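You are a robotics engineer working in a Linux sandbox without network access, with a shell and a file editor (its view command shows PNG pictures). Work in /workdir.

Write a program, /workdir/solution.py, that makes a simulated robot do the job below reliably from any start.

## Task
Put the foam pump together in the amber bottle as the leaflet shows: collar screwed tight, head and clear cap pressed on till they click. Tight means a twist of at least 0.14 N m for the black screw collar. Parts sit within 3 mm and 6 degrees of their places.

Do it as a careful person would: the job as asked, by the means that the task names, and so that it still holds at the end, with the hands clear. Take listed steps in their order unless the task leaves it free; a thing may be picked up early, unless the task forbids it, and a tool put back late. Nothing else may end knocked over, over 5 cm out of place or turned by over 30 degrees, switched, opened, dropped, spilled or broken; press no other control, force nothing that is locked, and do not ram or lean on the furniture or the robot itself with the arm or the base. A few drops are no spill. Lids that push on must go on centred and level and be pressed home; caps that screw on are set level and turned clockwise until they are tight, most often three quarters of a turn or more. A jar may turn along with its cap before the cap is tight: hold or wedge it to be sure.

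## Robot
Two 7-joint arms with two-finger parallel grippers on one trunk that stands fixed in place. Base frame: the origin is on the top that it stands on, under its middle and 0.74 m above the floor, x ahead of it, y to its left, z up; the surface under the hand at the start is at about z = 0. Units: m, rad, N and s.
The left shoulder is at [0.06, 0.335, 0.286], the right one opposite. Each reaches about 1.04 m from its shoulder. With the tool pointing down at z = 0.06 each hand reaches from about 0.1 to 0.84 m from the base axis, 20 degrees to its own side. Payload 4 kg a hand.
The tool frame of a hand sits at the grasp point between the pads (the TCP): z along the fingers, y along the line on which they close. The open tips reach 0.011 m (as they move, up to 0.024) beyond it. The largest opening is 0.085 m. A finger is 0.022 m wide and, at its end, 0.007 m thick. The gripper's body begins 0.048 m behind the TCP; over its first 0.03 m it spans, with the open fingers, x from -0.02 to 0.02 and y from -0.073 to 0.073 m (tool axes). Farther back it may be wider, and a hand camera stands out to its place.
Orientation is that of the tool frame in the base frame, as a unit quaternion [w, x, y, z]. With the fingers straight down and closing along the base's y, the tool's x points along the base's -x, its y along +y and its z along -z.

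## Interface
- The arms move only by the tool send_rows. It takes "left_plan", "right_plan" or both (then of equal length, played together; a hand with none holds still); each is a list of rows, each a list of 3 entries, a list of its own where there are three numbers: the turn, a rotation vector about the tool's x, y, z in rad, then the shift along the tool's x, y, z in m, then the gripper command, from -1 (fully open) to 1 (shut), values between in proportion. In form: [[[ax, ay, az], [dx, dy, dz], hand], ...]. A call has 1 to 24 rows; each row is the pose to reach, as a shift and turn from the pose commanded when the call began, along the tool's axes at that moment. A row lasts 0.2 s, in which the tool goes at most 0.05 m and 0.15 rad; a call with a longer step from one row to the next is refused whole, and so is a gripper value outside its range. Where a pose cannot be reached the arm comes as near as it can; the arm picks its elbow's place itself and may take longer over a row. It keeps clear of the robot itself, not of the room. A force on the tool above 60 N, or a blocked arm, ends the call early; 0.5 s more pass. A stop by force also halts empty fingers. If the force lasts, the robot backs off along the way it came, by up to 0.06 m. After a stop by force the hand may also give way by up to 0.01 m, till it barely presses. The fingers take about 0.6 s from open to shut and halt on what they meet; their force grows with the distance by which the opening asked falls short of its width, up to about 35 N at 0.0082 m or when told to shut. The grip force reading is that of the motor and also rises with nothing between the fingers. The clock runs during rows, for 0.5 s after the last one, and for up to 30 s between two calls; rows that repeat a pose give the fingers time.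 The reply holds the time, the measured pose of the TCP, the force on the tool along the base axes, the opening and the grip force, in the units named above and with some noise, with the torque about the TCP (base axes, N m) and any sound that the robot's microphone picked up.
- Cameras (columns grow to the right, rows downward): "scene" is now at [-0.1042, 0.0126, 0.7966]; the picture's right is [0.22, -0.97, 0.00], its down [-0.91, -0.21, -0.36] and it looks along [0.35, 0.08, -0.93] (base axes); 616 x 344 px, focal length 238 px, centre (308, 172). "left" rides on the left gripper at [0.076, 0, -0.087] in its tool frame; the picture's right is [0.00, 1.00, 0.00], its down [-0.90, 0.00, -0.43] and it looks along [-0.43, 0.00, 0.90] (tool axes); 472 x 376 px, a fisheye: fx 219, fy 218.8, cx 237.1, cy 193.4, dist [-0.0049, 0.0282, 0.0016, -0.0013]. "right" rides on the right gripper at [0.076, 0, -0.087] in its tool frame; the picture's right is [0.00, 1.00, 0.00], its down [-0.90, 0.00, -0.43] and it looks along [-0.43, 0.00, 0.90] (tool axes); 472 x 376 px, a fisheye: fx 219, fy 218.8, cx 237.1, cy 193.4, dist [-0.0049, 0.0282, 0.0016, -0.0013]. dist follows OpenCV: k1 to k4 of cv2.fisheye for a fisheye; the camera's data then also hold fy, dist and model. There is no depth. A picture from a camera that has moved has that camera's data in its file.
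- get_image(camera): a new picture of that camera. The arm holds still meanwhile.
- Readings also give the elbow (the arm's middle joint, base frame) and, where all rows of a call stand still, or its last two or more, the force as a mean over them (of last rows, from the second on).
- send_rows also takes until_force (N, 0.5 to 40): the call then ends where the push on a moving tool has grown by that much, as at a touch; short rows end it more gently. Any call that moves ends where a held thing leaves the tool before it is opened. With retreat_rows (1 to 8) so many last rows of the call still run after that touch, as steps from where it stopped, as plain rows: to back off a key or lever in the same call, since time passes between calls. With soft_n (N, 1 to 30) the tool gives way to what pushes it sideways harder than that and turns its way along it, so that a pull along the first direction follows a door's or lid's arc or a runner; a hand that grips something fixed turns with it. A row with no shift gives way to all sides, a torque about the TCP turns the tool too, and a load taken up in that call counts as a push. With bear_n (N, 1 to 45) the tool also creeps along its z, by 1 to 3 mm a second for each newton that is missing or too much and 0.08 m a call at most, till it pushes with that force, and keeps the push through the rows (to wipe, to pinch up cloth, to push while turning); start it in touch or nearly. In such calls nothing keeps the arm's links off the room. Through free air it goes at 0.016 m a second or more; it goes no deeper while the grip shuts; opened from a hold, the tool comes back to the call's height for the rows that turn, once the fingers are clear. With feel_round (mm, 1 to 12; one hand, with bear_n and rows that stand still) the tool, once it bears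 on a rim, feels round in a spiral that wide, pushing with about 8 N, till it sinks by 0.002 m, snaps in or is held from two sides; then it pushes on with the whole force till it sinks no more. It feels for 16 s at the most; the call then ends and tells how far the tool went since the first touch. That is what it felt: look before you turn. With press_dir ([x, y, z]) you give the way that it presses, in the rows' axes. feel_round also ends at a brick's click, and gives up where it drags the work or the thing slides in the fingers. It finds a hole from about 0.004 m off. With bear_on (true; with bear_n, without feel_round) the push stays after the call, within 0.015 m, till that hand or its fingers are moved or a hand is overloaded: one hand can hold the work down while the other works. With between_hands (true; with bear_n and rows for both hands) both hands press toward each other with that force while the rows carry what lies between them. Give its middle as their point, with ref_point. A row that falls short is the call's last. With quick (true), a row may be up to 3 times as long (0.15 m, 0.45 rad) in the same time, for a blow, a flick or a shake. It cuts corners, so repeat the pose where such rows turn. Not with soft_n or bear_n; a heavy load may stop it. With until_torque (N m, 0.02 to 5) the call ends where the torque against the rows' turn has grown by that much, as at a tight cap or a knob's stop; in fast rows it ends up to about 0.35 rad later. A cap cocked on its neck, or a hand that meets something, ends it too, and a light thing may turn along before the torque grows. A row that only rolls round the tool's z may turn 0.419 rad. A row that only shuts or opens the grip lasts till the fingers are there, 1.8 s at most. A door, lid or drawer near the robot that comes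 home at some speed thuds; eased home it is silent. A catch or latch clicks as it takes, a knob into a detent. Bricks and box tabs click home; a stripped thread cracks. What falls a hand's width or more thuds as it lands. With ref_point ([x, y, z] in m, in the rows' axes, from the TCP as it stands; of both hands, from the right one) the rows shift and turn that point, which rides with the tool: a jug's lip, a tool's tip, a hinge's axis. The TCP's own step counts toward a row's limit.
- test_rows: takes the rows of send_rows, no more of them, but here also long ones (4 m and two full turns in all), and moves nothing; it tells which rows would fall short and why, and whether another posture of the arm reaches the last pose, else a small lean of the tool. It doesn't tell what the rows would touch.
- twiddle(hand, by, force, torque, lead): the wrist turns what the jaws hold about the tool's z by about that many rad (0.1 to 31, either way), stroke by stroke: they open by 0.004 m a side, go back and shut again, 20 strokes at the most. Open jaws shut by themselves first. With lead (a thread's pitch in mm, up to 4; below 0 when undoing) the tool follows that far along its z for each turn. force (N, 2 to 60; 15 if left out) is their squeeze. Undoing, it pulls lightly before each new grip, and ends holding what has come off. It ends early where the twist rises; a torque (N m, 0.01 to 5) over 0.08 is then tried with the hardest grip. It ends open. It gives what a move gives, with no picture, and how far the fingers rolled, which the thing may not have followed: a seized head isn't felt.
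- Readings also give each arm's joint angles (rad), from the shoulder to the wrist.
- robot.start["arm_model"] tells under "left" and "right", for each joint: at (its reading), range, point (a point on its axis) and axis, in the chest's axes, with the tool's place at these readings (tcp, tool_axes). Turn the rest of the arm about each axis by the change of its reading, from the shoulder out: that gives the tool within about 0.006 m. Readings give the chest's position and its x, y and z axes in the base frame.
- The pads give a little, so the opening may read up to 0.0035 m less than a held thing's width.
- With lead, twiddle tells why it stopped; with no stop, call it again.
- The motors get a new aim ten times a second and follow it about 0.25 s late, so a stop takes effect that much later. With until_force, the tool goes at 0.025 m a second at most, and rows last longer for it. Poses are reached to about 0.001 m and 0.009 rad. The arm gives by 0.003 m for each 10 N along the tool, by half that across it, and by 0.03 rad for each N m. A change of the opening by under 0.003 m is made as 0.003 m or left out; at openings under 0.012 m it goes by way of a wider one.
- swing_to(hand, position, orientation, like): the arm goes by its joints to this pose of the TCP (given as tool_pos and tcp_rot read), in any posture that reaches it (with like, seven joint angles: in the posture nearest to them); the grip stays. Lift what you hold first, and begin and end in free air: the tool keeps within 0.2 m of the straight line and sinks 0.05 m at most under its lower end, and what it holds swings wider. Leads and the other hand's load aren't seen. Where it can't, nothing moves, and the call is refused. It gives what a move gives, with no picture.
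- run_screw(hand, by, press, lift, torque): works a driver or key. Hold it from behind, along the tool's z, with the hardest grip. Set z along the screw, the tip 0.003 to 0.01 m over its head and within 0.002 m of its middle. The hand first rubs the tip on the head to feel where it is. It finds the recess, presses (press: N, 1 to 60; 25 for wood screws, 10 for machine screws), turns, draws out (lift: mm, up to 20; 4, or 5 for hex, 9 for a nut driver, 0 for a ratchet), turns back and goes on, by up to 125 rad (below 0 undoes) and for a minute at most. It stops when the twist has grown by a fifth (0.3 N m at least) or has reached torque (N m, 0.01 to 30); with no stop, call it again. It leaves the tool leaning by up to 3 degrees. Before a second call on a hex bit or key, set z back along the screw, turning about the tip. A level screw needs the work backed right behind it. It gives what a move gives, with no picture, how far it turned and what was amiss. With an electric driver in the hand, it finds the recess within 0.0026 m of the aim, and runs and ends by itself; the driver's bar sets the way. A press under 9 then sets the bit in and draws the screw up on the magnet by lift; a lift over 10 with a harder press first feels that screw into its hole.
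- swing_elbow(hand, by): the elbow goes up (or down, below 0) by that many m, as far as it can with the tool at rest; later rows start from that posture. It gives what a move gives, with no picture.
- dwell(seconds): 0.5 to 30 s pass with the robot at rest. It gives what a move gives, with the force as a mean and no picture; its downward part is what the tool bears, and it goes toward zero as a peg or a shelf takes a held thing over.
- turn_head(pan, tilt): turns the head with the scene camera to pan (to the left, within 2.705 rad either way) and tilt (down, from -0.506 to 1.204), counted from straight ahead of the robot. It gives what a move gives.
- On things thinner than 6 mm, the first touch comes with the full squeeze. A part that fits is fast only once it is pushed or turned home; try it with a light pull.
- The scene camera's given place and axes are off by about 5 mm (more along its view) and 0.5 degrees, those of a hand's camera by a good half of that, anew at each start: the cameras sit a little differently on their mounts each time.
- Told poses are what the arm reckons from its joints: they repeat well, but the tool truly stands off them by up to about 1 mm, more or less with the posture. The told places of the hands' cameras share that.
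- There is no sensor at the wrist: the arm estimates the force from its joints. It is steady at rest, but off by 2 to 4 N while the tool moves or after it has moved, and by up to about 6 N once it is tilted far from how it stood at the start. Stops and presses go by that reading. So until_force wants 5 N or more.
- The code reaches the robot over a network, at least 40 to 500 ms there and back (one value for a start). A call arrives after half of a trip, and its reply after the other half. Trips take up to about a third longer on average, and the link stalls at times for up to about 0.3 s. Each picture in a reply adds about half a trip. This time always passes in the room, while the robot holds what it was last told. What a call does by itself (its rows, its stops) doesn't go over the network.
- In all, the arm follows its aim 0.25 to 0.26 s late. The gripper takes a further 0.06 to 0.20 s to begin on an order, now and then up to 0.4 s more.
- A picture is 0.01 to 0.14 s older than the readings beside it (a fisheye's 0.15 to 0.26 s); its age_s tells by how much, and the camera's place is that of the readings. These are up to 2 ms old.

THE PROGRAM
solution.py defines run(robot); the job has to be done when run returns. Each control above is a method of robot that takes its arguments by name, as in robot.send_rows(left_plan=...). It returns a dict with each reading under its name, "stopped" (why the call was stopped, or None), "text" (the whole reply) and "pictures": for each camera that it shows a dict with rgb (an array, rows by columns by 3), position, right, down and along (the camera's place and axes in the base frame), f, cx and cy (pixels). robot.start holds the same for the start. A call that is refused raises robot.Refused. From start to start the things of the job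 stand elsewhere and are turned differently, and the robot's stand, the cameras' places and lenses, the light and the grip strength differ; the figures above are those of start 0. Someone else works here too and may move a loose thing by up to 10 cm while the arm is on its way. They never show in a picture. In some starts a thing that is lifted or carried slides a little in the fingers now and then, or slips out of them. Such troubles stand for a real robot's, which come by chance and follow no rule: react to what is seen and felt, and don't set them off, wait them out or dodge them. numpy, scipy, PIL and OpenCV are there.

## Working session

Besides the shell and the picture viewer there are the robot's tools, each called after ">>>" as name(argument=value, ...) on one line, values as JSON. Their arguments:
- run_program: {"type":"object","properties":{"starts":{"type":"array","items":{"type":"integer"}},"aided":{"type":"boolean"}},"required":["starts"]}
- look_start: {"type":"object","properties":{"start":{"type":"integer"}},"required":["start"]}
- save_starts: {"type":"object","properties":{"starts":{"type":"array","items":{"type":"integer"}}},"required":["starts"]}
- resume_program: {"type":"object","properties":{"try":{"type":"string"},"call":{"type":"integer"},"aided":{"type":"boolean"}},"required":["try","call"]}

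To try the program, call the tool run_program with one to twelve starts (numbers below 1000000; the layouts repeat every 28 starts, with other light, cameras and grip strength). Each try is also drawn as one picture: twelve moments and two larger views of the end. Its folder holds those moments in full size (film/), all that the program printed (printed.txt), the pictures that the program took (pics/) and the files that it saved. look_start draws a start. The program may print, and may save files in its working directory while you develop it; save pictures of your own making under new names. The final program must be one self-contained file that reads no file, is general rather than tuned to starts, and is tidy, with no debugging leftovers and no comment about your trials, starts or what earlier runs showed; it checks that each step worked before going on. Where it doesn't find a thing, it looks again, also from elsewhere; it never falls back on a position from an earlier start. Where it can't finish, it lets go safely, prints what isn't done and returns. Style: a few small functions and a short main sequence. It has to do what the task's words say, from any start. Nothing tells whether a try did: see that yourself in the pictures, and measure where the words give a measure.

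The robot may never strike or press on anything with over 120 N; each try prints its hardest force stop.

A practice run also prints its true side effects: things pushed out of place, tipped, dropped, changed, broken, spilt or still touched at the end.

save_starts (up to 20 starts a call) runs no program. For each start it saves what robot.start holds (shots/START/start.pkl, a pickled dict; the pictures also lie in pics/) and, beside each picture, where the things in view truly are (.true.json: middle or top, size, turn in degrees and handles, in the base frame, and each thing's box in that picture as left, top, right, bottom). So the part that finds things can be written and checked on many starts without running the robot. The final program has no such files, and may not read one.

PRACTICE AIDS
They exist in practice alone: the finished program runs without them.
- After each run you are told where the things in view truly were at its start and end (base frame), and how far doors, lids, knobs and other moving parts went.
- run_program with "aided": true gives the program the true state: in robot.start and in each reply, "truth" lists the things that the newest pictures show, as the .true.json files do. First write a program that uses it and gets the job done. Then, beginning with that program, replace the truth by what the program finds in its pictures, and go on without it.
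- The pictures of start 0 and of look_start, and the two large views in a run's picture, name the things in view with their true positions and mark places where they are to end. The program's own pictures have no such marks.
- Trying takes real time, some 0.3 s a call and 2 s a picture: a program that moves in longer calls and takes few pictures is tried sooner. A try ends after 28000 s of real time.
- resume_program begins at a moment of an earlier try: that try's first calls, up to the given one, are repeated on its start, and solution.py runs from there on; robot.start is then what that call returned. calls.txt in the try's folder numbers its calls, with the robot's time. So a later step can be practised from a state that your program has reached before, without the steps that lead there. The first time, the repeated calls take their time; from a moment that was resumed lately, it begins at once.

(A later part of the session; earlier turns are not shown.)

```bash
cd /workdir; cat src/a_geom.py src/b_arm.py src/c_parts.py
```

```text
"""Put the foam pump together in the amber bottle.

Every part is found in the pictures by fitting its shape, taken with a grasp that both its present
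place and the bottle allow, felt into its seat and checked there before the next one is fetched.
"""
import itertools
from contextlib import ExitStack, suppress
from dataclasses import dataclass, replace

import cv2
import numpy as np
from scipy.spatial.distance import cdist
from scipy.spatial.transform import Rotation

MM = 0.001
X, Y, Z = np.eye(3)
TOOL_DOWN = np.diag([-1.0, 1, -1, 1])
inv, norm = np.linalg.inv, np.linalg.norm
random = np.random.default_rng(0)


class Trouble(Exception):
    """A step did not go as planned."""


def require(condition, complaint):
    if not condition:
        raise Trouble(complaint)


# ---------------------------------------------------------------- poses and solids

def unit(v):
    return v / norm(v, axis=-1, keepdims=True)


def around(count):
    return np.arange(count) * 2 * np.pi / count


def heading(angle):
    return np.stack([np.cos(angle), np.sin(angle), 0 * angle], -1)


def pose(position=(0, 0, 0), axes=np.eye(3)):
    out = np.zeros(np.broadcast_shapes(np.shape(position)[:-1], np.shape(axes)[:-2]) + (4, 4))
    out[..., :3, :3], out[..., :3, 3], out[..., 3, 3] = axes, position, 1
    return out


def spin(axis, angle):
    cross, angle = np.cross(np.eye(3), axis), np.asarray(angle, float)[..., None, None]
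    return np.eye(3) + np.sin(angle) * cross + (1 - np.cos(angle)) * (cross @ cross)


def turn(axis, angle):
    return pose(axes=spin(axis, angle))


def nudge(change, pivot=np.zeros(3)):
    """Rigid moves from shifts and turns about a point."""
    return pose(pivot + change[..., :3], Rotation.from_rotvec(change[..., 3:]).as_matrix()) @ pose(-pivot)


def change_between(frame, other):
    """The shift and the turn that lead from one frame to another, along the first one's axes."""
    move = inv(frame) @ other
    return np.r_[move[:3, 3], Rotation.from_matrix(move[:3, :3]).as_rotvec()]


def lifted(frame, height):
    return pose(np.multiply.outer(height, Z)) @ frame


def carry(frame, points):
    """Points, or balls (x, y, z, radius), taken out of a frame or of a stack of frames."""
    xyz = points[:, :3] @ np.swapaxes(frame[..., :3, :3], -1, -2) + frame[..., None, :3, 3]
    return np.concatenate([xyz, np.broadcast_to(points[:, 3:], xyz.shape[:-1] + (points.shape[1] - 3,))], -1)


def rod(start, end, radius):
    along = np.subtract(end, start, dtype=float)
    side = unit(np.cross(along, X if abs(along[0]) < 0.9 * norm(along) else Y))
    axes = np.column_stack([np.cross(side, unit(along)), side, unit(along)])
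    return pose(start + along / 2, axes), np.array([radius, np.inf, norm(along) / 2])


def block(frame, size):
    return frame, np.array(size) / 2


def lathed(*sections, at=(0, 0)):
    """Rods on one upright axis from (bottom, top, diameter) in millimetres."""
    return [rod(MM * np.r_[at, low], MM * np.r_[at, high], MM * width / 2) for low, high, width in sections]


def moved(frame, solids):
    return [(frame @ own, half) for own, half in solids]


def distance(points, solids):
    """Signed distance from each point to the nearest of the solids."""
    flat, best = np.ascontiguousarray(points.reshape(-1, 3).T), np.ones(points.shape[:-1]).ravel()
    for frame, half in solids:
        x, y, z = np.abs(frame[:3, :3].T @ flat - (frame[:3, 3] @ frame[:3, :3])[:, None])
        x, y, z = (np.sqrt(x * x + y * y) - half[0], -1.0, z - half[2]) if np.isinf(half[1]) else (x - half[0], y - half[1], z - half[2])
        outside = np.sqrt(np.maximum(x, 0) ** 2 + np.maximum(y, 0) ** 2 + np.maximum(z, 0) ** 2)
        best = np.minimum(best, np.where(outside > 0, outside, np.maximum(np.maximum(x, y), z)))
    return best.reshape(points.shape[:-1])


def first_hit(origin, rays, solids):
    """How far each ray runs before it meets one of the solids."""
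    best = np.full(len(rays), 9.0)
    for frame, half in solids:
        start, way = (origin - frame[:3, 3]) @ frame[:3, :3], rays @ frame[:3, :3] + 1e-9
        middle, spread = -start / way, np.abs(half / way)
        if np.isinf(half[1]):
            across = (way[:, :2] ** 2).sum(1, keepdims=True)
            middle[:, :2] = -way[:, :2] @ start[:2, None] / across
            square = middle[:, :1] ** 2 - (start[:2] @ start[:2] - half[0] ** 2) / across
            spread[:, :2] = np.sign(square) * np.sqrt(np.abs(square))
        near, far = (middle - spread).max(1), (middle + spread).min(1)
        best = np.where((near < far) & (near > 0), np.minimum(best, near), best)
    return best


def gap(balls, solids):
    return (distance(balls[..., :3], solids) - balls[..., 3]).min(-1)


def apart(balls, others):
    a, b = balls[..., :3], others[..., :3]
    square = (a * a).sum(-1)[..., None] + (b * b).sum(-1)[..., None, :] - 2 * a @ np.swapaxes(b, -1, -2)
    return (np.sqrt(np.abs(square)) - balls[..., 3:] - others[..., None, :, 3]).min((-1, -2))


def nearby(solids, point, reach):
    return [solid for solid in solids if distance(point, [solid]) < reach]


def balls_of(solids):
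    """A chain of balls along each rod, wide enough to cover it."""
    chains = [carry(frame, np.array([[0, 0, z, half[0]] for z in np.linspace(-half[2], half[2], 2 + int(half[2] / 0.01))]))
              for frame, half in solids]
    return np.vstack(chains + [np.zeros((0, 4))])


# ---------------------------------------------------------------- the robot

OPEN = 0.085
TOUCH = 6.0
CAMERA_PLACE = np.array([0.076, 0, -0.087])
JOINT_WEIGHTS = np.array([1, 1.3, 1, 1, 0.7, 0.8, 0.3])
LEVERS = np.array([1, 1, 1, 0.2, 0.2, 0.2])      # weigh a turn against a shift
TABLE = [block(pose([0, 0, -0.5]), [4, 4, 1])]
MAST = [rod([0, 0, 0], [0, 0, 0.09], 0.052), block(pose([-0.018, 0, 0.095]), [0.182, 0.056, 0.022]),
        rod([-0.02, 0, 0.1], [-0.16, 0, 0.75], 0.028), rod([-0.125, 0, 0.74], [-0.125, 0, 0.9], 0.075),
        block(pose([-0.6, 0, 0.5]), [1, 0.02, 1])]      # no arm reaches round behind it
ARM_BASES = [rod([0.06, y, 0], [0.06, y, 0.24], 0.06) for y in (-0.335, 0.335)]      # with the room the robot leaves round them


def tip_reach(width):
    """How far the finger tips stand beyond the tool point at this opening."""
    return np.sqrt(0.057 ** 2 - (width / 2 - 0.005) ** 2) - 0.0325


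def hand_balls(width):
    tip, face, share = tip_reach(width), width / 2, width / OPEN
    root, knuckle = np.array([face + 0.021, tip - 0.052]), np.array([0.051 + 0.012 * share, -0.068 - 0.02 * share])
    side = [(x, face + 0.007, tip - z, 0.007) for x in (-0.005, 0.005) for z in (0.012, 0.022, 0.032)]
    side += [(x, face + 0.0035, tip - 0.004, 0.004) for x in (-0.008, 0.008)]
    side += [(x, face + 0.012, tip - 0.045, 0.012) for x in (-0.006, 0.006)]
    side += [(x, *(root + s * (knuckle - root)), 0.013) for x in (-0.007, 0.007) for s in (0, 0.5, 1)]
    side += [(x, face / 2 + 0.013, -0.042 - 0.012 * share, 0.011) for x in (-0.008, 0.008)]
    side += [(0, 0.02, -0.069, 0.021), (0, 0.012, -0.098, 0.032), (0.058, 0.026, -0.158, 0.027)]
    body = [(0, 0, -z, 0.041) for z in (0.12, 0.16, 0.2)] + [(0.082, 0, -0.103, 0.022), (-0.042, 0, -0.107, 0.025)]
    return np.vstack([side, np.multiply(side, [1, -1, 1, 1]), body])


def fingers(width):
    """The finger ends as blocks."""
    return [block(pose([0, side * (width + thick) / 2, tip_reach(width) - back - 0.0185]), [0.022, thick, 0.037])
            for side in (-1, 1) for thick, back in ((0.007, 0), (0.014, 0.006))]


def hand_points(width):
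    """The hand's balls together with the sharp borders of its pads."""
    tip, face = tip_reach(width), width / 2
    pad = [(x, face + y, tip, 0) for x in np.linspace(-0.011, 0.011, 5) for y in (0, 0.007)]
    pad += [(x, face, tip - z, 0) for x in (-0.011, 0.011) for z in np.linspace(0.004, 0.028, 7)]
    return np.vstack([hand_balls(width), pad, np.multiply(pad, [1, -1, 1, 1])])


class Chain:
    """Kinematics of one arm, for many postures at once."""

    def __init__(self, start, side):
        model = start["arm_model"][side]
        frame, self.points, self.axes = pose(start["chest position"]), [], []
        for point, axis, angle in zip(np.array(model["point"]), unit(np.array(model["axis"])), model["at"]):
            self.points.append(carry(frame, point[None])[0])
            self.axes.append(frame[:3, :3] @ axis)
            frame = frame @ pose(point) @ turn(axis, -angle) @ pose(-point)
        self.tool = frame @ pose(model["tcp"], Rotation.from_matrix(np.transpose(model["tool_axes"])).as_matrix())
        self.low, self.high = np.transpose(model["range"])

    def forward(self, q):
        """Tool poses, joint places and joint axes."""
        axes, origin, joints, pivots = np.eye(3)[None], np.zeros((len(q), 3)), [], []
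        for point, axis, angle in zip(self.points, self.axes, q.T):
            joints.append(axes @ point + origin)
            axes = axes @ spin(axis, angle)
            pivots.append(axes @ axis)
            origin = joints[-1] - axes @ point
        return pose(origin, axes) @ self.tool, np.stack(joints, 1), np.stack(pivots, 1)

    def follow(self, q, target):
        """Bring each posture to the tool pose; also tell which of them get there."""
        for _ in range(5):
            tool, joints, pivots = self.forward(q)
            twist = Rotation.from_matrix(target[:3, :3] @ np.swapaxes(tool[:, :3, :3], 1, 2)).as_rotvec()
            miss = np.hstack([target[:3, 3] - tool[:, :3, 3], 0.3 * twist])
            if np.abs(miss).max() < 1e-4:
                break
            rates = np.concatenate([np.cross(pivots, tool[:, None, :3, 3] - joints), 0.3 * pivots], 2)
            step = rates @ np.linalg.solve(np.swapaxes(rates, 1, 2) @ rates + 1e-5 * np.eye(6), miss[..., None])
            q = q + np.clip(step[..., 0], -0.4, 0.4)
        return q, norm(miss, axis=1) < 5e-4

    def slack(self, q):
        return np.minimum(q - self.low, self.high - q).min(-1)

    def within(self, q):
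        return np.clip(q, self.low + 0.2, self.high - 0.2)

    def postures(self, target):
        """Postures that put the tool at the pose, with the elbow swung out in steps."""
        shoulder = self.points[1]
        upper, fore, hand = np.diff([shoulder[2], self.points[3][2], self.points[5][2], self.tool[2, 3]])
        wrist = target[:3, 3] - hand * target[:3, 2] - shoulder
        cosine = (wrist @ wrist - upper ** 2 - fore ** 2) / (2 * upper * fore)
        if not -0.86 < cosine < 0.99:
            return np.zeros((0, 7))
        bend, line = np.arccos(cosine), unit(wrist)
        lean = np.arctan2(fore * np.sin(bend), upper + fore * cosine)
        hinge = spin(line, np.linspace(-1.35, 1.35, 19)) @ unit(np.cross(Z, line))
        along = np.cos(lean) * line + np.sin(lean) * np.cross(line, hinge)
        first = np.stack([np.cross(hinge, along), hinge, along], 2)
        last = np.swapaxes(first @ spin(Y, bend), 1, 2) @ target[:3, :3] @ self.tool[:3, :3].T
        ends = [(e, e * [1, -1, 1] + [np.pi, 0, np.pi]) for e in map(euler_angles, (first, last))]
        q = np.vstack([np.column_stack([a, np.full(len(a), bend), b]) for a, b in itertools.product(*ends)])
        q, there = self.follow(q * np.sign(np.sum(self.axes, 1)), target)
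        q = (q + np.pi) % (2 * np.pi) - np.pi
        return q[there & (self.slack(q) > 0.12)]


def euler_angles(axes):
    """Turns about z, y and z that give these axes."""
    return np.column_stack([np.arctan2(axes[:, 1, 2], axes[:, 0, 2]), np.arccos(np.clip(axes[:, 2, 2], -1, 1)),
                            np.arctan2(axes[:, 2, 1], -axes[:, 2, 0])])


def link_balls(tool, joints):
    """Balls along the upper arm (the first ten, from the shoulder on), the forearm and the wrist."""
    links = [(joints[:, 1], joints[:, 3], np.linspace(0, 1, 10)), (joints[:, 3], joints[:, 5], np.linspace(0.14, 1, 7)),
             (joints[:, 5], tool[:, :3, 3], (0.12, 0.24))]
    centres = np.stack([a + s * (b - a) for a, b, steps in links for s in steps], 1)
    radii = MM * np.array([60, 52, 49, 48, 48, 48, 48, 50, 54, 60, 51, 47, 44, 43, 44, 48, 51, 47, 43])
    return np.dstack([centres, np.broadcast_to(radii, centres.shape[:2])])


def route(chain, start, goal, clearance, margin, rounds=60):
    """Postures to pass between two postures, from two random trees that grow until they meet."""
    ends = np.array([start, goal])
    room = clearance(ends) - 0.002

    def free_share(a, b, count):
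        q = np.linspace(a, b, count + 1)[1:].reshape(-1, 7)
        need = np.minimum(margin, (room + 0.03 * norm(q[:, None, :6] - ends[:, :6], axis=2)).min(1))
        return np.cumprod((clearance(q) >= need).reshape(count, -1), 0).mean(0)

    def joined(a, b):
        return all(free_share(a, b, 1 + int(np.abs(b - a).max() / step))[0] == 1 for step in (0.3, 0.04))

    trees, tried = [[[start]], [[goal]]], np.zeros((1, 1))
    for _ in range(rounds):
        tips = [np.array([path[-1] for path in tree]) for tree in trees]
        tried = np.pad(tried, [(0, len(own) - size) for own, size in zip(tips, tried.shape)])
        spans = cdist(*(own * JOINT_WEIGHTS for own in tips)) + tried
        for i, j in zip(*np.unravel_index(np.argsort(spans, None)[:6], spans.shape)):
            tried[i] += 0.1
            tried[:, j] += 0.1
            if joined(tips[0][i], tips[1][j]):
                path, short = trees[0][i] + trees[1][j][::-1], [0]
                while short[-1] < len(path) - 1:
                    short.append(next(k for k in range(len(path) - 1, 0, -1) if k == short[-1] + 1 or joined(path[short[-1]], path[k])))
                return [path[k] for k in short[1:]]
        for tree, own, others in zip(trees, tips, tips[::-1]):
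            aims = np.vstack([random.choice(own, 12), random.choice(others, 12)]) + 0.8 * random.standard_normal((24, 7))
            nearest = cdist(aims * JOINT_WEIGHTS, own * JOINT_WEIGHTS).argmin(1)
            steps = 0.7 * unit(chain.within(aims) - own[nearest])
            shares = free_share(own[nearest], chain.within(own[nearest] + steps), 10)
            tree += [tree[i] + [own[i] + share * (chain.within(own[i] + step) - own[i])]
                     for i, step, share in zip(nearest, steps, shares) if share > 0.25]
    return None


class Arm:
    """One arm: its readings, the pose it was last told and its basic moves."""

    def __init__(self, robot, side, clues):
        self.robot, self.side, self.chain, self.clues = robot, side, Chain(robot.start, side), clues
        self.part, self.grasp, self.opening, self.clicked = None, None, OPEN, False
        self.shunned = []      # postures to which no way was found
        self.read(robot.start)

    def read(self, reply, aim=None):
        self.q = np.array(reply[self.side + "_joint angles"])
        axes = Rotation.from_quat(np.roll(reply[self.side + "_tcp_rot"], -1)).as_matrix()
        self.tool = pose(reply[self.side + "_tool_pos"], axes)
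        self.width, self.force = reply[self.side + "_grip_width"], np.array(reply[self.side + "_contact_force"])
        self.aim = self.tool if aim is None else aim
        self.reply, self.clicked = reply, self.clicked or "snap" in str(reply.get("heard"))
        if self.part and not self.holding():
            self.clues[self.part], self.part = self.tool[:3, 3], None
            raise Trouble("it slipped out of the fingers")

    def holding(self):
        return self.reply[self.side + "_grasp_force"] > 1.5 and self.width > self.opening

    def balls(self, loaded=True):
        tool, joints, _ = self.chain.forward(self.q[None])
        return np.vstack([link_balls(tool, joints)[0], carry(self.tool, self.hand(loaded))])

    def balls_at(self, q, width):
        tool, joints, _ = self.chain.forward(q[None])
        return np.vstack([link_balls(tool, joints)[0], carry(tool[0], hand_balls(width))])

    def hand(self, loaded=True):
        load = moved(inv(self.grasp.tool), self.part.solids) if self.part and loaded else []
        return np.vstack([hand_balls(self.width), balls_of(load)])

    def clearance(self, q, solids, other, hand):
        """Least distance in each posture to the things and to the robot itself; a sagging elbow counts as lack of room."""
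        tool, joints, _ = self.chain.forward(q)
        links, hands = link_balls(tool, joints), carry(tool, hand)
        outer = np.concatenate([links[:, 10:], hands], 1)
        line = unit(joints[:, 5] - joints[:, 1])
        upright = (unit(np.cross(line, joints[:, 3] - joints[:, 1])) * unit(np.cross(line, Z))).sum(1)
        return np.min([gap(links[:, 2:], MAST) - 0.012, gap(outer, ARM_BASES), apart(outer[:, 5:], links[:, :4]) - 0.032,
                       apart(np.concatenate([links, hands], 1), other) - 0.017, gap(hands, solids + MAST),
                       gap(links[:, 2:4], solids) + 0.022, gap(links[:, 4:], solids), 0.3 * (upright - 0.15), 0.7 - tool[:, 2, 3]], 0)

    def swing(self, q, halvings=3):
        """Go by the joints, in halves where the tool would stray far from the straight line; tell whether that worked."""
        tools = self.chain.forward(np.linspace(self.q, q, 15))[0]
        line = tools[:, :3, 3]
        if norm(line - np.linspace(line[0], line[-1], 15), axis=1).max() < 0.1 and line[:, 2].min() > line[[0, -1], 2].min() - 0.03:
            quaternion = np.roll(Rotation.from_matrix(tools[-1, :3, :3]).as_quat(), 1)
            with suppress(self.robot.Refused):
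                reply = self.robot.swing_to(hand=self.side, position=line[-1].tolist(), orientation=quaternion.tolist(), like=q.tolist())
                self.read(reply, None if reply["stopped"] else tools[-1])
                require(not reply["stopped"], f"the {self.side} arm was stopped: {reply['stopped']}")
                return np.abs(self.q - q).max() < 0.15
        return halvings > 0 and self.swing((self.q + q) / 2, halvings - 1) and self.swing(q, halvings - 1)

    def move(self, target, step=0.02, touch=None, twist=None):
        """Go straight to a pose, or only until the push or the twist has grown by so much; tell whether it got there."""
        start, change = self.aim, change_between(self.aim, target)
        way = change * LEVERS
        count = int(np.clip(norm(way) / step + 1, 1, 24))
        grip = float(np.clip(1 - 2 * self.opening / OPEN, -1, 1))
        rows = [[row[3:].tolist(), row[:3].tolist(), grip] for row in np.linspace(0, change, count + 1)[1:]]
        stops = {name: limit for name, limit in (("until_force", touch), ("until_torque", twist)) if limit}
        reply = self.robot.send_rows(**{self.side + "_plan": rows}, **stops)
        self.read(reply, target)
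        if reply["stopped"]:
            self.aim = start @ nudge(np.clip(change_between(start, self.tool) * LEVERS @ way / (way @ way + 1e-12), 0, 1) * change)
        miss = change_between(self.aim, self.tool)
        if norm(miss[:3]) > 0.0035 + norm(self.force) / 1500 or norm(miss[3:]) > 0.08:
            self.aim = self.tool
        require("blocked" not in str(reply["stopped"]), f"the {self.side} arm was blocked")
        return self.aim is target

    def ease(self, target):
        """Go slowly to a pose unless something is in the way; a single stop may be only the force reading's drift."""
        return self.move(target, 0.004, TOUCH) or self.move(target, 0.004, TOUCH)

    def grip(self, opening):
        self.opening = float(np.clip(opening, 0, OPEN))
        self.move(self.aim)


# ---------------------------------------------------------------- the things of the job

@dataclass(eq=False)
class Band:
    """A stretch of an axis in a part that may be gripped, the width there and by how much less the fingers are closed."""
    low: float
    high: float
    width: float
    squeeze: float
    frame: np.ndarray         # has that axis as its z
    azimuths: list            # round it, if not all will do


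@dataclass(eq=False)
class Thing:
    """Shape and handling data; a thing's frame is at its foot, with z up as it sits in the bottle."""
    name: str
    colour: str
    solids: list
    holes: list = ()          # mouths of its bores, which show as edges
    bands: list = ()
    seat: float = 0.0         # height of its foot when it rests in its place
    proud: float = 0.0        # how far above its seat it stands before it is screwed or pressed home
    catch: float = 0.0        # how far above that it rests until it gets a firm push
    drop: float = 0.0         # how far above its seat it may be let go
    sinks: float = 0.0        # from how far above its seat it goes down better when let go than in the fingers
    rest: float = 90.0        # tilt of its axis in degrees when it lies on its side

    def __post_init__(self):
        sizes = [np.where(np.isinf(half), half[0], half) for _, half in self.solids]
        self.height, self.size = top_of(self.solids), np.max(sizes)
        self.middle = np.average([frame[:3, 3] for frame, _ in self.solids], 0, np.prod(sizes, 1))
        self.skin = np.vstack([carry(frame, skin_of(half)) for frame, half in self.solids])


def skin_of(half):
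    """Points all over a rod's side, or a block's corners."""
    if np.isfinite(half[1]):
        return np.array(list(itertools.product((-1, 1), repeat=3))) * half
    return np.vstack([heading(around(16)) * half[0] + z * Z for z in np.linspace(-half[2], half[2], 2 + int(half[2] / 0.005))])


def top_of(solids):
    return max(frame[2, 3] + half[2] for frame, half in solids if frame[2, 2] > 0.5)


def band(low, high, width, squeeze=3, frame=np.eye(4), azimuths=()):
    return Band(MM * low, MM * high, MM * width, MM * squeeze, frame, np.radians(azimuths))


def mouths(*rows, at=(0, 0)):
    return lathed(*[(height - 0.01, height + 0.01, width) for height, width in rows], at=at)


SPOUT = block(pose([0.0095, 0, 0.0243]), [0.018, 0.01, 0.008])
OVER_SPOUT = band(19, 29, 30.5, 9, pose(0.0033 * X), [side + turned for side in (90, -90) for turned in range(-30, 31, 10)])
END_TO_END = band(-8, 8, 30, 4, pose(0.015 * Z) @ turn(X, np.pi / 2), [0, 180])
WALL = band(7, 10, 10, 1.7, azimuths=range(0, 360, 30))      # the finger inside the ring wedges in a harder or a skewed grip
BOTTLE = Thing("amber bottle", "amber", lathed((0, 85, 55.5), (96.5, 113, 40)))
SEAL = Thing("neck seal", "red", lathed((0, 6, 34), (6, 9, 40)), mouths((9, 28.5)), [WALL], 0.107, drop=0.002)
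BARREL = Thing("pump barrel", "white", lathed((0, 54, 5.5), (54, 80.5, 16), (80.5, 118, 28), (106, 109.3, 39)), mouths((118, 23)),
               [band(106, 109.5, 39, 5), band(109.5, 118, 28.5), band(88, 106, 28)], 0.010, drop=0.012, sinks=0.025, rest=81)
SPRING = Thing("pump spring", "glitter", lathed((0, 52, 10)), [], [band(20, 52, 10)], 0.066, drop=0.022)
PISTON = Thing("teal piston", "teal", lathed((0, 13, 22), (13, 52, 12.8)), mouths((52, 10.5)), [band(14, 52, 13.5), band(2, 13, 22)], 0.108, rest=96)
COLLAR = Thing("black screw collar", "black", lathed((0, 27.5, 47.3), (27.5, 32, 43), (32, 37, 22)), mouths((37, 14.3)),
               [band(4, 27, 46.7, 7)], 0.101, proud=0.0065)
GAUZE = Thing("yellow gauze insert", "yellow", lathed((0, 20, 9)), mouths((0, 6.2), (20, 6.2)), [band(0, 20, 9)], 0.150, drop=0.003)
HEAD = Thing("white pump head", "white", lathed((0, 14, 20.7), (14, 30, 24)) + [SPOUT], mouths((0, 15)),
             [band(14, 30, 24), band(0, 14, 20.5), OVER_SPOUT, END_TO_END], 0.146, proud=0.005, catch=0.004)
CAP = Thing("clear dust cap", "clear", lathed((0, 53, 47)), [], [band(20, 53, 46.3, 4.5)], 0.1295, proud=0.001)
SHOULDER = lathed((85, 96.5, 50))
BOTTLE_HOLDS = [pose(height * Z) @ turn(Y, tilt) @ TOOL_DOWN @ turn(Z, roll) @ pose(-back * Z)      # between the table and a hand at the collar
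                for height, tilt, roll in ((0.044, 1.33, 0), (0.035, 1.25, 0), (0.037, 1.0, np.pi)) for back in (0.004, 0.008)]
PARTS = [SEAL, BARREL, SPRING, PISTON, COLLAR, GAUZE, HEAD, CAP]

STATIONS = {SEAL: (-105, -40, 21), SPRING: (-35, -40, 9), GAUZE: (35, -40, 21), HEAD: (105, -40, 9),
            PISTON: (-105, 40, 9), COLLAR: (-35, 40, 9), CAP: (35, 40, 9), BARREL: (105, 40, 13)}
PEGS = {SEAL: [(9, 21, 32), (21, 26.5, 25)], SPRING: [(9, 27, 22)], GAUZE: [(9, 27, 19.5)], HEAD: [(9, 18, 11.5)],
        PISTON: [(9, 17, 8)], COLLAR: [(9, 17, 25)], CAP: [(9, 16, 35.5)], BARREL: [(9, 93, 32)]}
BOARD = Thing("pump drying board", "wood", [block(pose([0, 0, 0.0045]), [0.28, 0.15, 0.009])]
              + [solid for part, peg in PEGS.items() for solid in lathed(*peg, at=STATIONS[part][:2])])
LEAFLET = Thing("leaflet", "paper", [block(pose([0, -0.095, 0]) @ turn(X, -0.51) @ pose([0, 0.001, 0.152]), [0.421, 0.002, 0.304])])
EASEL = [(frame, half + 0.015) for frame, half in      # the leaflet on its prop, with room to spare
         LEAFLET.solids + [block(pose([0, 0.03, 0.06]), [0.42, 0.13, 0.12]), block(pose([0, 0.04, 0.1]), [0.42, 0.075, 0.2])]]
TOP = Thing("table", "table", [block(pose([0, 0, -0.02]), [0.8, 1.22, 0.04])])
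PADS = Thing("open finger pads", "mixed", [block(pose([0, side * y, -0.008]), [0.0217, thick, 0.037])
                                           for side in (-1, 1) for y, thick in ((0.04325, 0.0015), (0.0465, 0.005))])

# Ranges of red over green, blue over green and brightness, as logarithms and counted from the table's.
COLOURS = {"table": [(-0.02, 0.02), (-0.03, 0.03), (-0.6, 0.4)], "wood": [(0.13, 0.21), (-0.35, -0.17), (-0.6, 0.35)],
           "paper": [(0.06, 0.13), (-0.1, -0.03), (0.05, 0.7)], "white": [(0.055, 0.1), (-0.08, -0.02), (-0.3, 0.7)],
           "amber": [(0.27, 0.6), (-0.6, -0.05), (-1.2, -0.2)], "red": [(0.5, 1.2), (-0.5, -0.1), (-0.8, 0.4)],
           "teal": [(-1.0, -0.15), (-0.2, 0.1), (-1.3, 0.2)], "black": [(-0.05, 0.2), (-0.2, 0.1), (-3, -0.7)],
           "yellow": [(0.12, 0.45), (-1.5, -0.42), (-1.0, 0.6)], "clear": [(-0.07, -0.025), (0.045, 0.12), (-0.6, 0.5)]}


def lowest(part, axes):
    """Height of a part's lowest point over its frame's origin when it is turned like that."""
    ups = [(axes @ frame[:3, 2:], half) for frame, half in part.solids]
    return np.min([up[..., 2, 1] - np.abs(up[..., 2, 0]) * half[2] - np.sqrt(np.abs(1 - up[..., 2, 0] ** 2)) * half[0] for up, half in ups], 0)


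def upended(part):
    return pose(part.height * Z) @ turn(X, np.pi)


def lying(part):
    """A part's pose when it rests on its side at the origin with its top toward x."""
    frame = turn(Y, np.radians(part.rest))
    return pose(-frame[:3, 2] * part.height / 2 * [1, 1, 0] - lowest(part, (frame @ turn(Z, np.pi / 2))[:3, :3]) * Z) @ frame
```

```bash
cd /workdir; cat src/e_plan.py src/f_bench.py
```

```text
# ---------------------------------------------------------------- planning grasps

WIDE = 0.018          # by how much the fingers open from a part where there is room


@dataclass
class Grasp:
    tool: np.ndarray          # the tool's pose in the part's frame
    band: Band
    opening: float
    cost: float


def holds(band, tilt):
    """Tool poses at this tilt from a part's axis that hold the band, and what each lacks of a perfect hold."""
    heights = [band.low + 0.0102] if band is WALL else np.arange(band.low - 0.006, band.high + 0.008, 0.002)
    backs = np.arange(0, 0.011, 0.002) * np.sign(np.sin(tilt)) if abs(np.sin(tilt)) > 0.1 else [0]
    tools = pose([(-back, 0.0146 * (band is WALL), height) for back in backs for height in heights])
    tools = tools @ turn(Y, -tilt) @ TOOL_DOWN @ pose([0, 0, 0.01 - tip_reach(band.width)])
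    x, _, z = np.moveaxis(carry(inv(tools), np.outer(np.linspace(band.low, band.high, 15), Z)), -1, 0)
    behind = tip_reach(band.width) - z
    inside = np.min([0.011 - np.abs(x), behind, 0.037 - behind], 0)
    depth, length = inside.max(-1), (inside > 0).mean(-1) * (band.high - band.low)
    lack = 2 * np.maximum(0, 1 - depth / 0.008) + np.maximum(0, 1 - length / 0.014) + np.maximum(0, 3 - length / 0.002)
    good = (depth > 0.0025) & (length > min(0.005, 0.8 * (band.high - band.low)))
    return tools[good], lack[good]


def release_height(part, width, tools, below, room=1.5 * MM):
    """How far above its seat the part has to be let go for the fingers to clear what is below."""
    hand = np.vstack([hand_points(width), hand_points(width + 0.008)])
    heights = np.r_[np.arange(0, part.drop + MM / 2, MM), np.inf]
    clear = [gap(carry(lifted(tools, part.seat + part.proud + h), hand), below) > room - 2.5 * MM * (part is SEAL) for h in heights[:-1]]
    return heights[np.argmax(clear + [np.full(np.shape(clear[0]), True)], 0)]


def approach(tool):
    return pose(0.05 * unit(Z - tool[..., :3, 2])) @ tool


def best_grasp(part, band, place, options, costs, solids):
    """The cheapest of some like tool poses, if any fits, counting also how narrowly the hand gets there."""
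    own = [] if band is WALL else moved(place, part.solids)
    wider = [(frame, half) for frame, half in own if half[0] > band.width / 2 + MM or np.isfinite(half[1]) and not len(band.azimuths)]
    tools, least = place @ options, (0.3 if band.width < 0.011 else 1.2) * MM
    shut = gap(carry(tools, hand_points(band.width)), solids + wider)
    order = np.argsort(costs + 100 * np.maximum(0, 0.005 - shut) + 100 * (shut < least))[:4]
    order, found = order[shut[order] > least], []
    for play in ((0.005,) if band is WALL else (0.009, 0.006, 0.004)) if len(order) else ():
        opening = band.width + 2 * play
        way = np.linspace(tools[order], approach(tools[order]), 5)
        room = np.minimum(gap(carry(way, hand_points(opening)), solids + own).min(0), shut[order])
        total = costs[order] + 100 * np.maximum(0, 0.005 - room) + 20 * np.maximum(0, 0.012 - room) + 40 * (0.009 - play)
        found += [Grasp(options[i], band, opening, cost) for i, cost, fits in zip(order, total, room > least) if fits]
        if room[0] > 0.005:
            break
    return sorted(found, key=lambda grasp: grasp.cost)[:1]


def grasps(part, place, solids, below=None):
    """Grasps of a part where it lies, cheapest first; with below, only such as can also put it into the bottle."""
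    solids = nearby(solids + MAST + ARM_BASES, place[:3, 3], 0.3)
    kinds, found, drops = [], [], {}
    for band in part.bands:
        for tilt in [0] if band is WALL else np.radians(np.arange(-165, 181, 15)):
            tools, lack = holds(band, tilt)
            azimuths = band.azimuths if len(band.azimuths) else np.arctan2(place[2, 1], place[2, 0]) + around(24)
            for frame in band.frame @ turn(Z, azimuths) if len(tools) else []:
                up = (place @ frame @ tools[0])[2, :3]
                if up[2] < 0.01 and abs(up[1]) < 0.45:
                    awkward = 0.8 * (1 + up[2]) + 0.25 * abs(tilt) + 1.5 * max(0, -up[0]) + 2 * abs(up[1])
                    kinds.append((band, tilt, frame @ tools, lack + awkward))
    for band, tilt, options, costs in sorted(kinds, key=lambda kind: kind[3].min()):
        found.sort(key=lambda grasp: -grasp.cost)
        while found and found[-1].cost < costs.min() + 0.3:
            yield found.pop()
        if (band, tilt) not in drops:
            drops[band, tilt] = 0 if below is None else release_height(part, band.width, options, below)
        costs = costs + 30 * drops[band, tilt]
        if costs.min() < np.inf:
            found += best_grasp(part, band, place, options[costs < np.inf], costs[costs < np.inf], solids)
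    yield from sorted(found, key=lambda grasp: grasp.cost)


# ---------------------------------------------------------------- the two arms in the room

def best_of(options, count):
    """The cheapest of the first few options that exist; an option begins with its cost."""
    return min(itertools.islice(filter(None, options), count), key=lambda option: option[0], default=None)


class Bench:
    """The arms, what is known of the room and the things, and moves that keep clear of them."""

    def __init__(self, robot):
        self.clues = {}       # where parts were when they got lost
        self.robot, self.arms = robot, [Arm(robot, side, self.clues) for side in ("left", "right")]
        self.room, self.table = list(TABLE), None
        self.places, self.parking = {}, {}
        self.fitted = {}      # the parts in the bottle, with the heights of their feet
        self.spout = 0 * X    # the way that the head's spout points, once it is on

    def other(self, arm):
        return self.arms[arm is self.arms[0]]

    def holder(self):
        return next((arm for arm in self.arms if arm.part), None)

    def whereabouts(self, thing):
        """The point of the table over which a thing was last known to be."""
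        point = middle_of(thing, self.places[thing]) if thing in self.places else self.clues.get(thing, self.station(thing)[:3, 3])
        return point * [1, 1, 0]

    def station(self, part):
        return self.places[BOARD] @ pose(MM * np.array(STATIONS[part]))

    def on_bottle(self, part):
        return part in self.fitted or not self.holder() and norm(self.whereabouts(part) - self.whereabouts(BOTTLE)) < 0.035

    def cocked(self, part):
        return part in self.places and self.on_bottle(part)

    def clicked(self):
        return any(arm.clicked for arm in self.arms)

    def stack(self):
        """The bottle and the parts put in so far, in the bottle's frame."""
        return BOTTLE.solids + SHOULDER + [solid for part, height in self.fitted.items() for solid in moved(pose(height * Z), part.solids)]

    def things(self, *without):
        shapes = {BOTTLE: self.stack(), LEAFLET: EASEL}
        return [solid for thing, place in self.places.items() if thing not in without for solid in moved(place, shapes.get(thing, thing.solids))]

    def solids(self, *without):
        return self.room + self.things(*without)

    def reach(self, arm, tools, solids, other=None):
        """Cost and posture for the first of some tool poses, such that the rest follow from it by short moves."""
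        first = q = arm.chain.postures(tools[0])
        if not len(first):
            return None
        other = self.other(arm).balls_at(self.parking[self.other(arm)], OPEN) if other is None else other
        bulk, room, slack = np.array([ball for ball in hand_balls(0.05) if ball[3] > 0.02]), np.ones(len(q)), np.ones(len(q))
        for tool in tools:
            q, there = arm.chain.follow(q, tool)
            room = np.minimum(room, np.where(there, arm.clearance(q, solids, other, bulk), -1))
            slack = np.minimum(slack, arm.chain.slack(q))
            good = (room > 0.003) & (slack > 0.04)
            first, q, room, slack = first[good], q[good], room[good], slack[good]
            if not len(q):
                return None
        travel = norm((first - arm.q) * JOINT_WEIGHTS, axis=1)
        detour = np.maximum(0, -arm.clearance((first + arm.q) / 2, solids, other, bulk))
        cost = (0.3 if arm.part else 0.12) * travel + 5 * detour + 25 * np.maximum(0, 0.04 - room) + 3 * np.maximum(0, 0.3 - slack) + 2 * np.maximum(0, 0.4 - np.abs(q[:, 5]))
        cost += 10 * np.maximum(0, 0.11 - apart(link_balls(*arm.chain.forward(q)[:2]), other))
        cost += sum(np.maximum(0, 2 - norm((first - posture) * JOINT_WEIGHTS, axis=1)) for posture in arm.shunned)
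        return cost.min(), first[cost.argmin()]

    def clearance(self, arm):
        solids, other, hand = self.solids(), self.other(arm).balls(), arm.hand()
        return lambda q: arm.clearance(q, solids, other, hand)

    def low_clearance(self, arm, goal):
        """Clearance on a way that keeps a load low and well over the table, as far as the way's ends do."""
        zone, clearance = [(self.table[0], self.table[1] - [0.15, 0.15, 0.2])], self.clearance(arm)

        def outside(q):
            return np.maximum(0, distance(arm.chain.forward(q)[0][:, :3, 3], zone))
        leeway = outside(np.array([arm.q, goal])).max() + 0.025
        return lambda q: np.minimum(clearance(q), leeway - outside(q))

    def way(self, arm, q, margins=(0.025, 0.018, 0.012, 0.008), rounds=60):
        tests = [(self.low_clearance(arm, q), 0.02)] * bool(arm.part) + [(self.clearance(arm), margin) for margin in margins]
        return next(filter(None, (route(arm.chain, arm.q, q, *test, rounds) for test in tests)), [])

    def go(self, arm, q):
        """Swing an arm to a posture by a free way, found anew where the arm leaves the planned one."""
        target = arm.chain.forward(q[None])[0][0]
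        for attempt in range(4):
            if attempt:
                side = arm.chain.within(arm.q + 0.25 * random.standard_normal((40, 7)))
                all(map(arm.swing, self.way(arm, side[self.clearance(arm)(side).argmax()], rounds=10)))
            all(map(arm.swing, self.way(arm, q)))
            if np.abs(arm.tool - target).max() < 0.02:
                return
        arm.shunned.append(q)
        raise Trouble(f"no free way for the {arm.side} arm")

    def furnish(self, table):
        """Take the room from the table's outline: an edge far from the arms' bases stands at a wall with a shelf."""
        self.table, (frame, half) = block(table, [0.8, 1.22, 1]), (table, TOP.solids[0][1])
        for axis, sign in itertools.product((0, 1), (1, -1)):
            out = sign * frame[:3, axis]
            edge, facing = frame[:3, 3] @ out + half[axis], turn(Z, np.arctan2(out[1], out[0]))
            self.room.append(block(facing @ pose([edge + 0.95, 0, 0]), [1, 6, 6]))
            if min(edge - base[:3, 3] @ out for base, _ in ARM_BASES) > 0.15:
                fixtures = block(facing @ pose([edge + 0.5, 0, 0]), [1, 6, 6]), block(facing @ pose([edge + 0.3, 0, 1.645]), [1, 6, 2])
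                self.room += [solid for solid in fixtures if min(gap(arm.balls(), [solid]) for arm in self.arms) > -0.025]
        for arm in self.arms:
            for joint in (1, 2) if distance(arm.chain.points[3], self.room) < 0.08 else ():      # it can't straighten up to change sides
                (arm.chain.high if arm.q[joint] < 0 else arm.chain.low)[joint] = 0

    def choose_parking(self, arm):
        """A roomy, compact posture above the things and away from the work, and easy to get to from the way the arm stands."""
        work, clearance = (self.places[BOARD][:3, 3] + self.places[BOTTLE][:3, 3]) / 2, self.clearance(arm)

        def merit(changes):
            q = arm.chain.within(arm.q + changes)
            tool, joints, _ = arm.chain.forward(q)
            points = np.concatenate([link_balls(tool, joints)[:, 4:, :3], tool[:, None, :3, 3]], 1)
            span, heights = norm(points[..., :2] - arm.chain.points[0][:2], axis=2).max(1), points[..., 2]
            excess = np.maximum(0, [span - 0.42, 0.38 - heights.min(1), heights.max(1) - 0.8, heights[:, -1] - 0.6]).sum(0)
            away = np.minimum(distance(points, [rod(work, work + 0.6 * Z, 0)]), 0.6)
            return away.mean(1) + away.min(1) + 10 * np.minimum(clearance(q), 0.05) - 5 * excess - 0.05 * norm(changes, axis=1)
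        options = (arm.chain.within(arm.q + climb(merit, np.array([0.9, 0.5, 0.8, 0.5, 0.5, 0.5, 0.5]), 10, 450)) for _ in range(10))
        self.parking[arm] = next((q for q in options if self.way(arm, q, [0.02], 10)), arm.q)

    def parked(self, arm):
        return np.abs(arm.q - self.parking[arm]).max() < 0.2

    def park(self, arm):
        if not self.parked(arm):
            self.go(arm, self.parking[arm])

    def send(self, arm, q):
        """Bring one arm to a posture with the other out of its way; if it hems the other in, it makes room first."""
        try:
            self.park(self.other(arm))
        except Trouble:
            self.park(arm)
            self.park(self.other(arm))
        self.go(arm, q)

    def plan_look(self, point, span, leans, arms, dislike, other=None):
        """Cost, arm and posture for a clear sight of a point; dislike puts a cost on the direction that it is seen from."""
        solids, screens = self.solids(), [solid for solid in self.things() if norm((solid[0][:3, 3] - point)[:2]) > 0.02]

        def option(arm):
            frame = turn(Z, random.uniform(0, 7)) @ turn(Y, random.uniform(*leans)) @ turn(Z, random.uniform(0, 7))
            eye = point + span * frame[:3, 2]
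            tool = pose(eye) @ frame @ TOOL_DOWN @ turn(Y, 0.15) @ pose(-CAMERA_PLACE)
            hand, sight = carry(tool, arm.hand()), [rod(eye, point + 0.05 * frame[:3, 2], 0.01)]
            clear = first_hit(eye, -frame[None, :3, 2], screens + MAST + ARM_BASES)[0] > span - 0.04 and gap(hand, solids + MAST + ARM_BASES) > 0.025
            found = clear and (other is None or min(apart(hand, other) - 0.03, gap(other, sight)) > 0) and self.reach(arm, [tool], solids, other)
            if found and gap(link_balls(*arm.chain.forward(found[1][None])[:2])[0], sight) > 0:
                return found[0] + dislike(frame[:3, 2]) + 0.5 * (not self.parked(self.other(arm))), arm, found[1]
        return best_of((option(arm) for _ in range(200) for arm in arms), 16)

    def plan_pick(self, arm, part, grasp):
        tool = self.places[part] @ grasp.tool
        return self.reach(arm, [approach(tool), tool, lifted(tool, self.lift(part))], self.solids(part))

    def lift(self, part):
        """How far a part has to rise to come free of what it stands on or in."""
        balls, heights = carry(self.places[part], balls_of(part.solids)), np.arange(0.04, 0.14, 0.01)
        free = gap(carry(pose(np.outer(heights, Z)), balls), self.solids(part)) > 0.005
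        return heights[np.argmax(free)]

    def plan_put(self, arm, part, grasp, count=24):
        """Cost, posture and the part's pose at its seat."""
        solids, hand = self.solids(part, BOTTLE), hand_balls(grasp.band.width + 0.008)
        rise = self.hover_height(part)

        def option(yaw):
            seat = lifted(self.places[BOTTLE], part.seat) @ turn(Z, yaw)
            tools = lifted(seat @ grasp.tool, np.array([rise, 0.0, 0.05]))
            found = gap(carry(tools, hand), solids + MAST + ARM_BASES).min() > 0.008 and self.reach(arm, tools, solids)
            return found and (*found, seat)
        return best_of(map(option, around(24)[np.arange(24) * 7 % 24]), count)

    def hover_height(self, part):
        """How far above its seat a part is well clear of the bottle and what sticks out of it."""
        return top_of(self.stack()) + 0.025 - part.seat

    def plan_direct(self, part):
        """Cost, arm, grasp and posture for taking a part so that it can go straight into the bottle."""
        puts = {}

        def option(grasp, arm):
            pick, key = self.plan_pick(arm, part, grasp), (arm, *np.round(grasp.tool[2, :3], 2))
            if pick and key not in puts:
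                puts[key] = self.plan_put(arm, part, grasp, 3)
            return pick and puts[key] and (grasp.cost + pick[0] + puts[key][0], arm, grasp, pick[1])
        choices = grasps(part, self.places[part], self.solids(part), self.stack())
        return best_of((option(grasp, arm) for grasp in choices for arm in self.arms), 8)

    def free_spots(self, arm, part):
        """Free places on the table, best first: roomy, near the bottle and in easy reach, above all of this arm."""
        grid = np.stack(np.meshgrid(np.arange(0.1, 0.6, 0.025), np.arange(-0.6, 0.5, 0.025), [0.012]), -1).reshape(-1, 3)
        things = self.solids(part)[1:] + MAST + ARM_BASES
        room = np.minimum(distance(grid[:, None] + np.outer([0, 0.08], Z), things).min(1), -distance(grid, [self.table]))
        spans = np.array([norm((grid - own.chain.points[0])[:, :2], axis=1) for own in (arm, self.other(arm))])
        behind = distance(np.linspace(grid, arm.chain.points[0], 12), moved(self.places[LEAFLET], EASEL)).min(0) < 0.04
        cost = 20 * np.maximum(0, 0.11 - room) + norm(grid - self.places[BOTTLE][:3, 3], axis=1)
        cost += [10, 1] @ np.maximum(0, np.abs(spans - 0.46) - 0.17) + random.uniform(0, 0.1, len(grid))
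        order = np.argsort(cost + 10 * behind)
        return grid[order[room[order] > 0.05]][:5] * [1, 1, 0]

    def plan_set_down(self, arm, part, grasp, standing):
        """Cost, posture and the part's pose for setting it on the table, on its foot or else on its side."""
        solids = self.solids(part)
        hand = np.vstack([hand_points(grasp.band.width), hand_points(grasp.band.width + WIDE)])

        def option(spot, yaw):
            place = pose(spot) @ turn(Z, yaw) @ rest
            tools = lifted(place @ grasp.tool, np.array([0.05, 0.001]))
            clear = gap(carry(tools, hand), solids + MAST + ARM_BASES).min() > 0.5 * MM
            found = clear and self.reach(arm, tools, solids)
            return found and (*found, place)
        rest = np.eye(4) if standing else lying(part) @ turn(Z, -np.arctan2(grasp.tool[1, 2], grasp.tool[0, 2]))
        if (rest @ grasp.tool)[2, 2] < -0.2:
            return best_of(itertools.starmap(option, itertools.product(self.free_spots(arm, part), around(12))), 6)

    def plan_shift(self, part, standing):
        """Cost, arm, grasp and posture for taking a part so that it can be set down in a better way."""
        puts = {}

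        def option(grasp, arm):
            pick, key = self.plan_pick(arm, part, grasp), (arm, *np.round(grasp.tool[2], 3))
            if pick and key not in puts:
                puts[key] = self.plan_set_down(arm, part, grasp, standing)
            return pick and puts[key] and (grasp.cost + pick[0] + puts[key][0], arm, grasp, pick[1])
        choices = grasps(part, self.places[part], self.solids(part))
        return best_of((option(grasp, arm) for grasp in choices for arm in self.arms), 4)

    def plan_above(self, arm, point, other=None, count=12):
        """Cost, arm, posture and tool pose for working straight down on a point."""
        solids = self.solids(BOTTLE)

        def option(yaw):
            tool = pose(point) @ turn(Z, yaw) @ TOOL_DOWN
            found = self.reach(arm, lifted(tool, np.array([0.04, -0.01])), solids, other)
            return found and (found[0], arm, found[1], tool)
        return best_of(map(option, around(12)[np.arange(12) * 5 % 12]), count)

    def over_bottle(self, height):
        return self.places[BOTTLE][:3, 3] + height * Z

    def roomy_shifts(self):
        """Free shifts of the bottle along the table, best first: a hand that turns over it needs room from the arms' bases."""
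        shifts = np.vstack([np.zeros(3)] + [span * heading(around(16)) for span in (0.03, 0.06, 0.09)])
        spots = self.over_bottle(0.01) + shifts
        room = np.minimum(distance(np.linspace(spots[0], spots, 6), self.things(BOTTLE) + MAST).min(0), -distance(spots, [self.table]))
        order = np.argsort(5 * np.maximum(0, 0.16 - distance(spots, ARM_BASES)) + norm(shifts, axis=1))
        return shifts[order[room[order] > min(0.04, room[0] - MM)]]

    def plan_hold(self, height, shift):
        """Cost, arm, posture, tool pose and slide for holding the bottle from the side and swinging it aside about the wrist,
        so that the other arm can work above it."""
        solids = self.solids(BOTTLE)

        def option(arm, yaw, stance):
            tool = self.places[BOTTLE] @ turn(Z, yaw) @ stance
            change = np.r_[shift, np.cross(unit(tool[:3, 2] * [1, 1, 0]), shift) / 0.28]
            slides = nudge(np.outer([0, 0.5, 1], change), self.over_bottle(0))
            way = np.array([approach(tool), *slides @ tool, approach(slides[-1] @ tool)])
            found = gap(carry(way, hand_balls(OPEN)), solids + MAST + ARM_BASES).min() > 0.004 and self.reach(arm, way[:-1], solids)
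            return found and (found[0] - stance[2, 2] + 100 * abs(stance[0, 3]), arm, found[1], tool, slides[-1])

        def shared(cost, arm, q, tool, slide):
            balls = arm.balls_at(arm.chain.follow(q[None], slide @ tool)[0][0], 0.055)
            above = self.plan_above(self.other(arm), self.over_bottle(height) + shift, balls, 4)
            return above and (cost + above[0], arm, q, tool, slide)
        options = filter(None, itertools.starmap(option, itertools.product(self.arms, around(72), BOTTLE_HOLDS)))
        return best_of(itertools.starmap(shared, sorted(options, key=lambda option: option[0])), 6)
```

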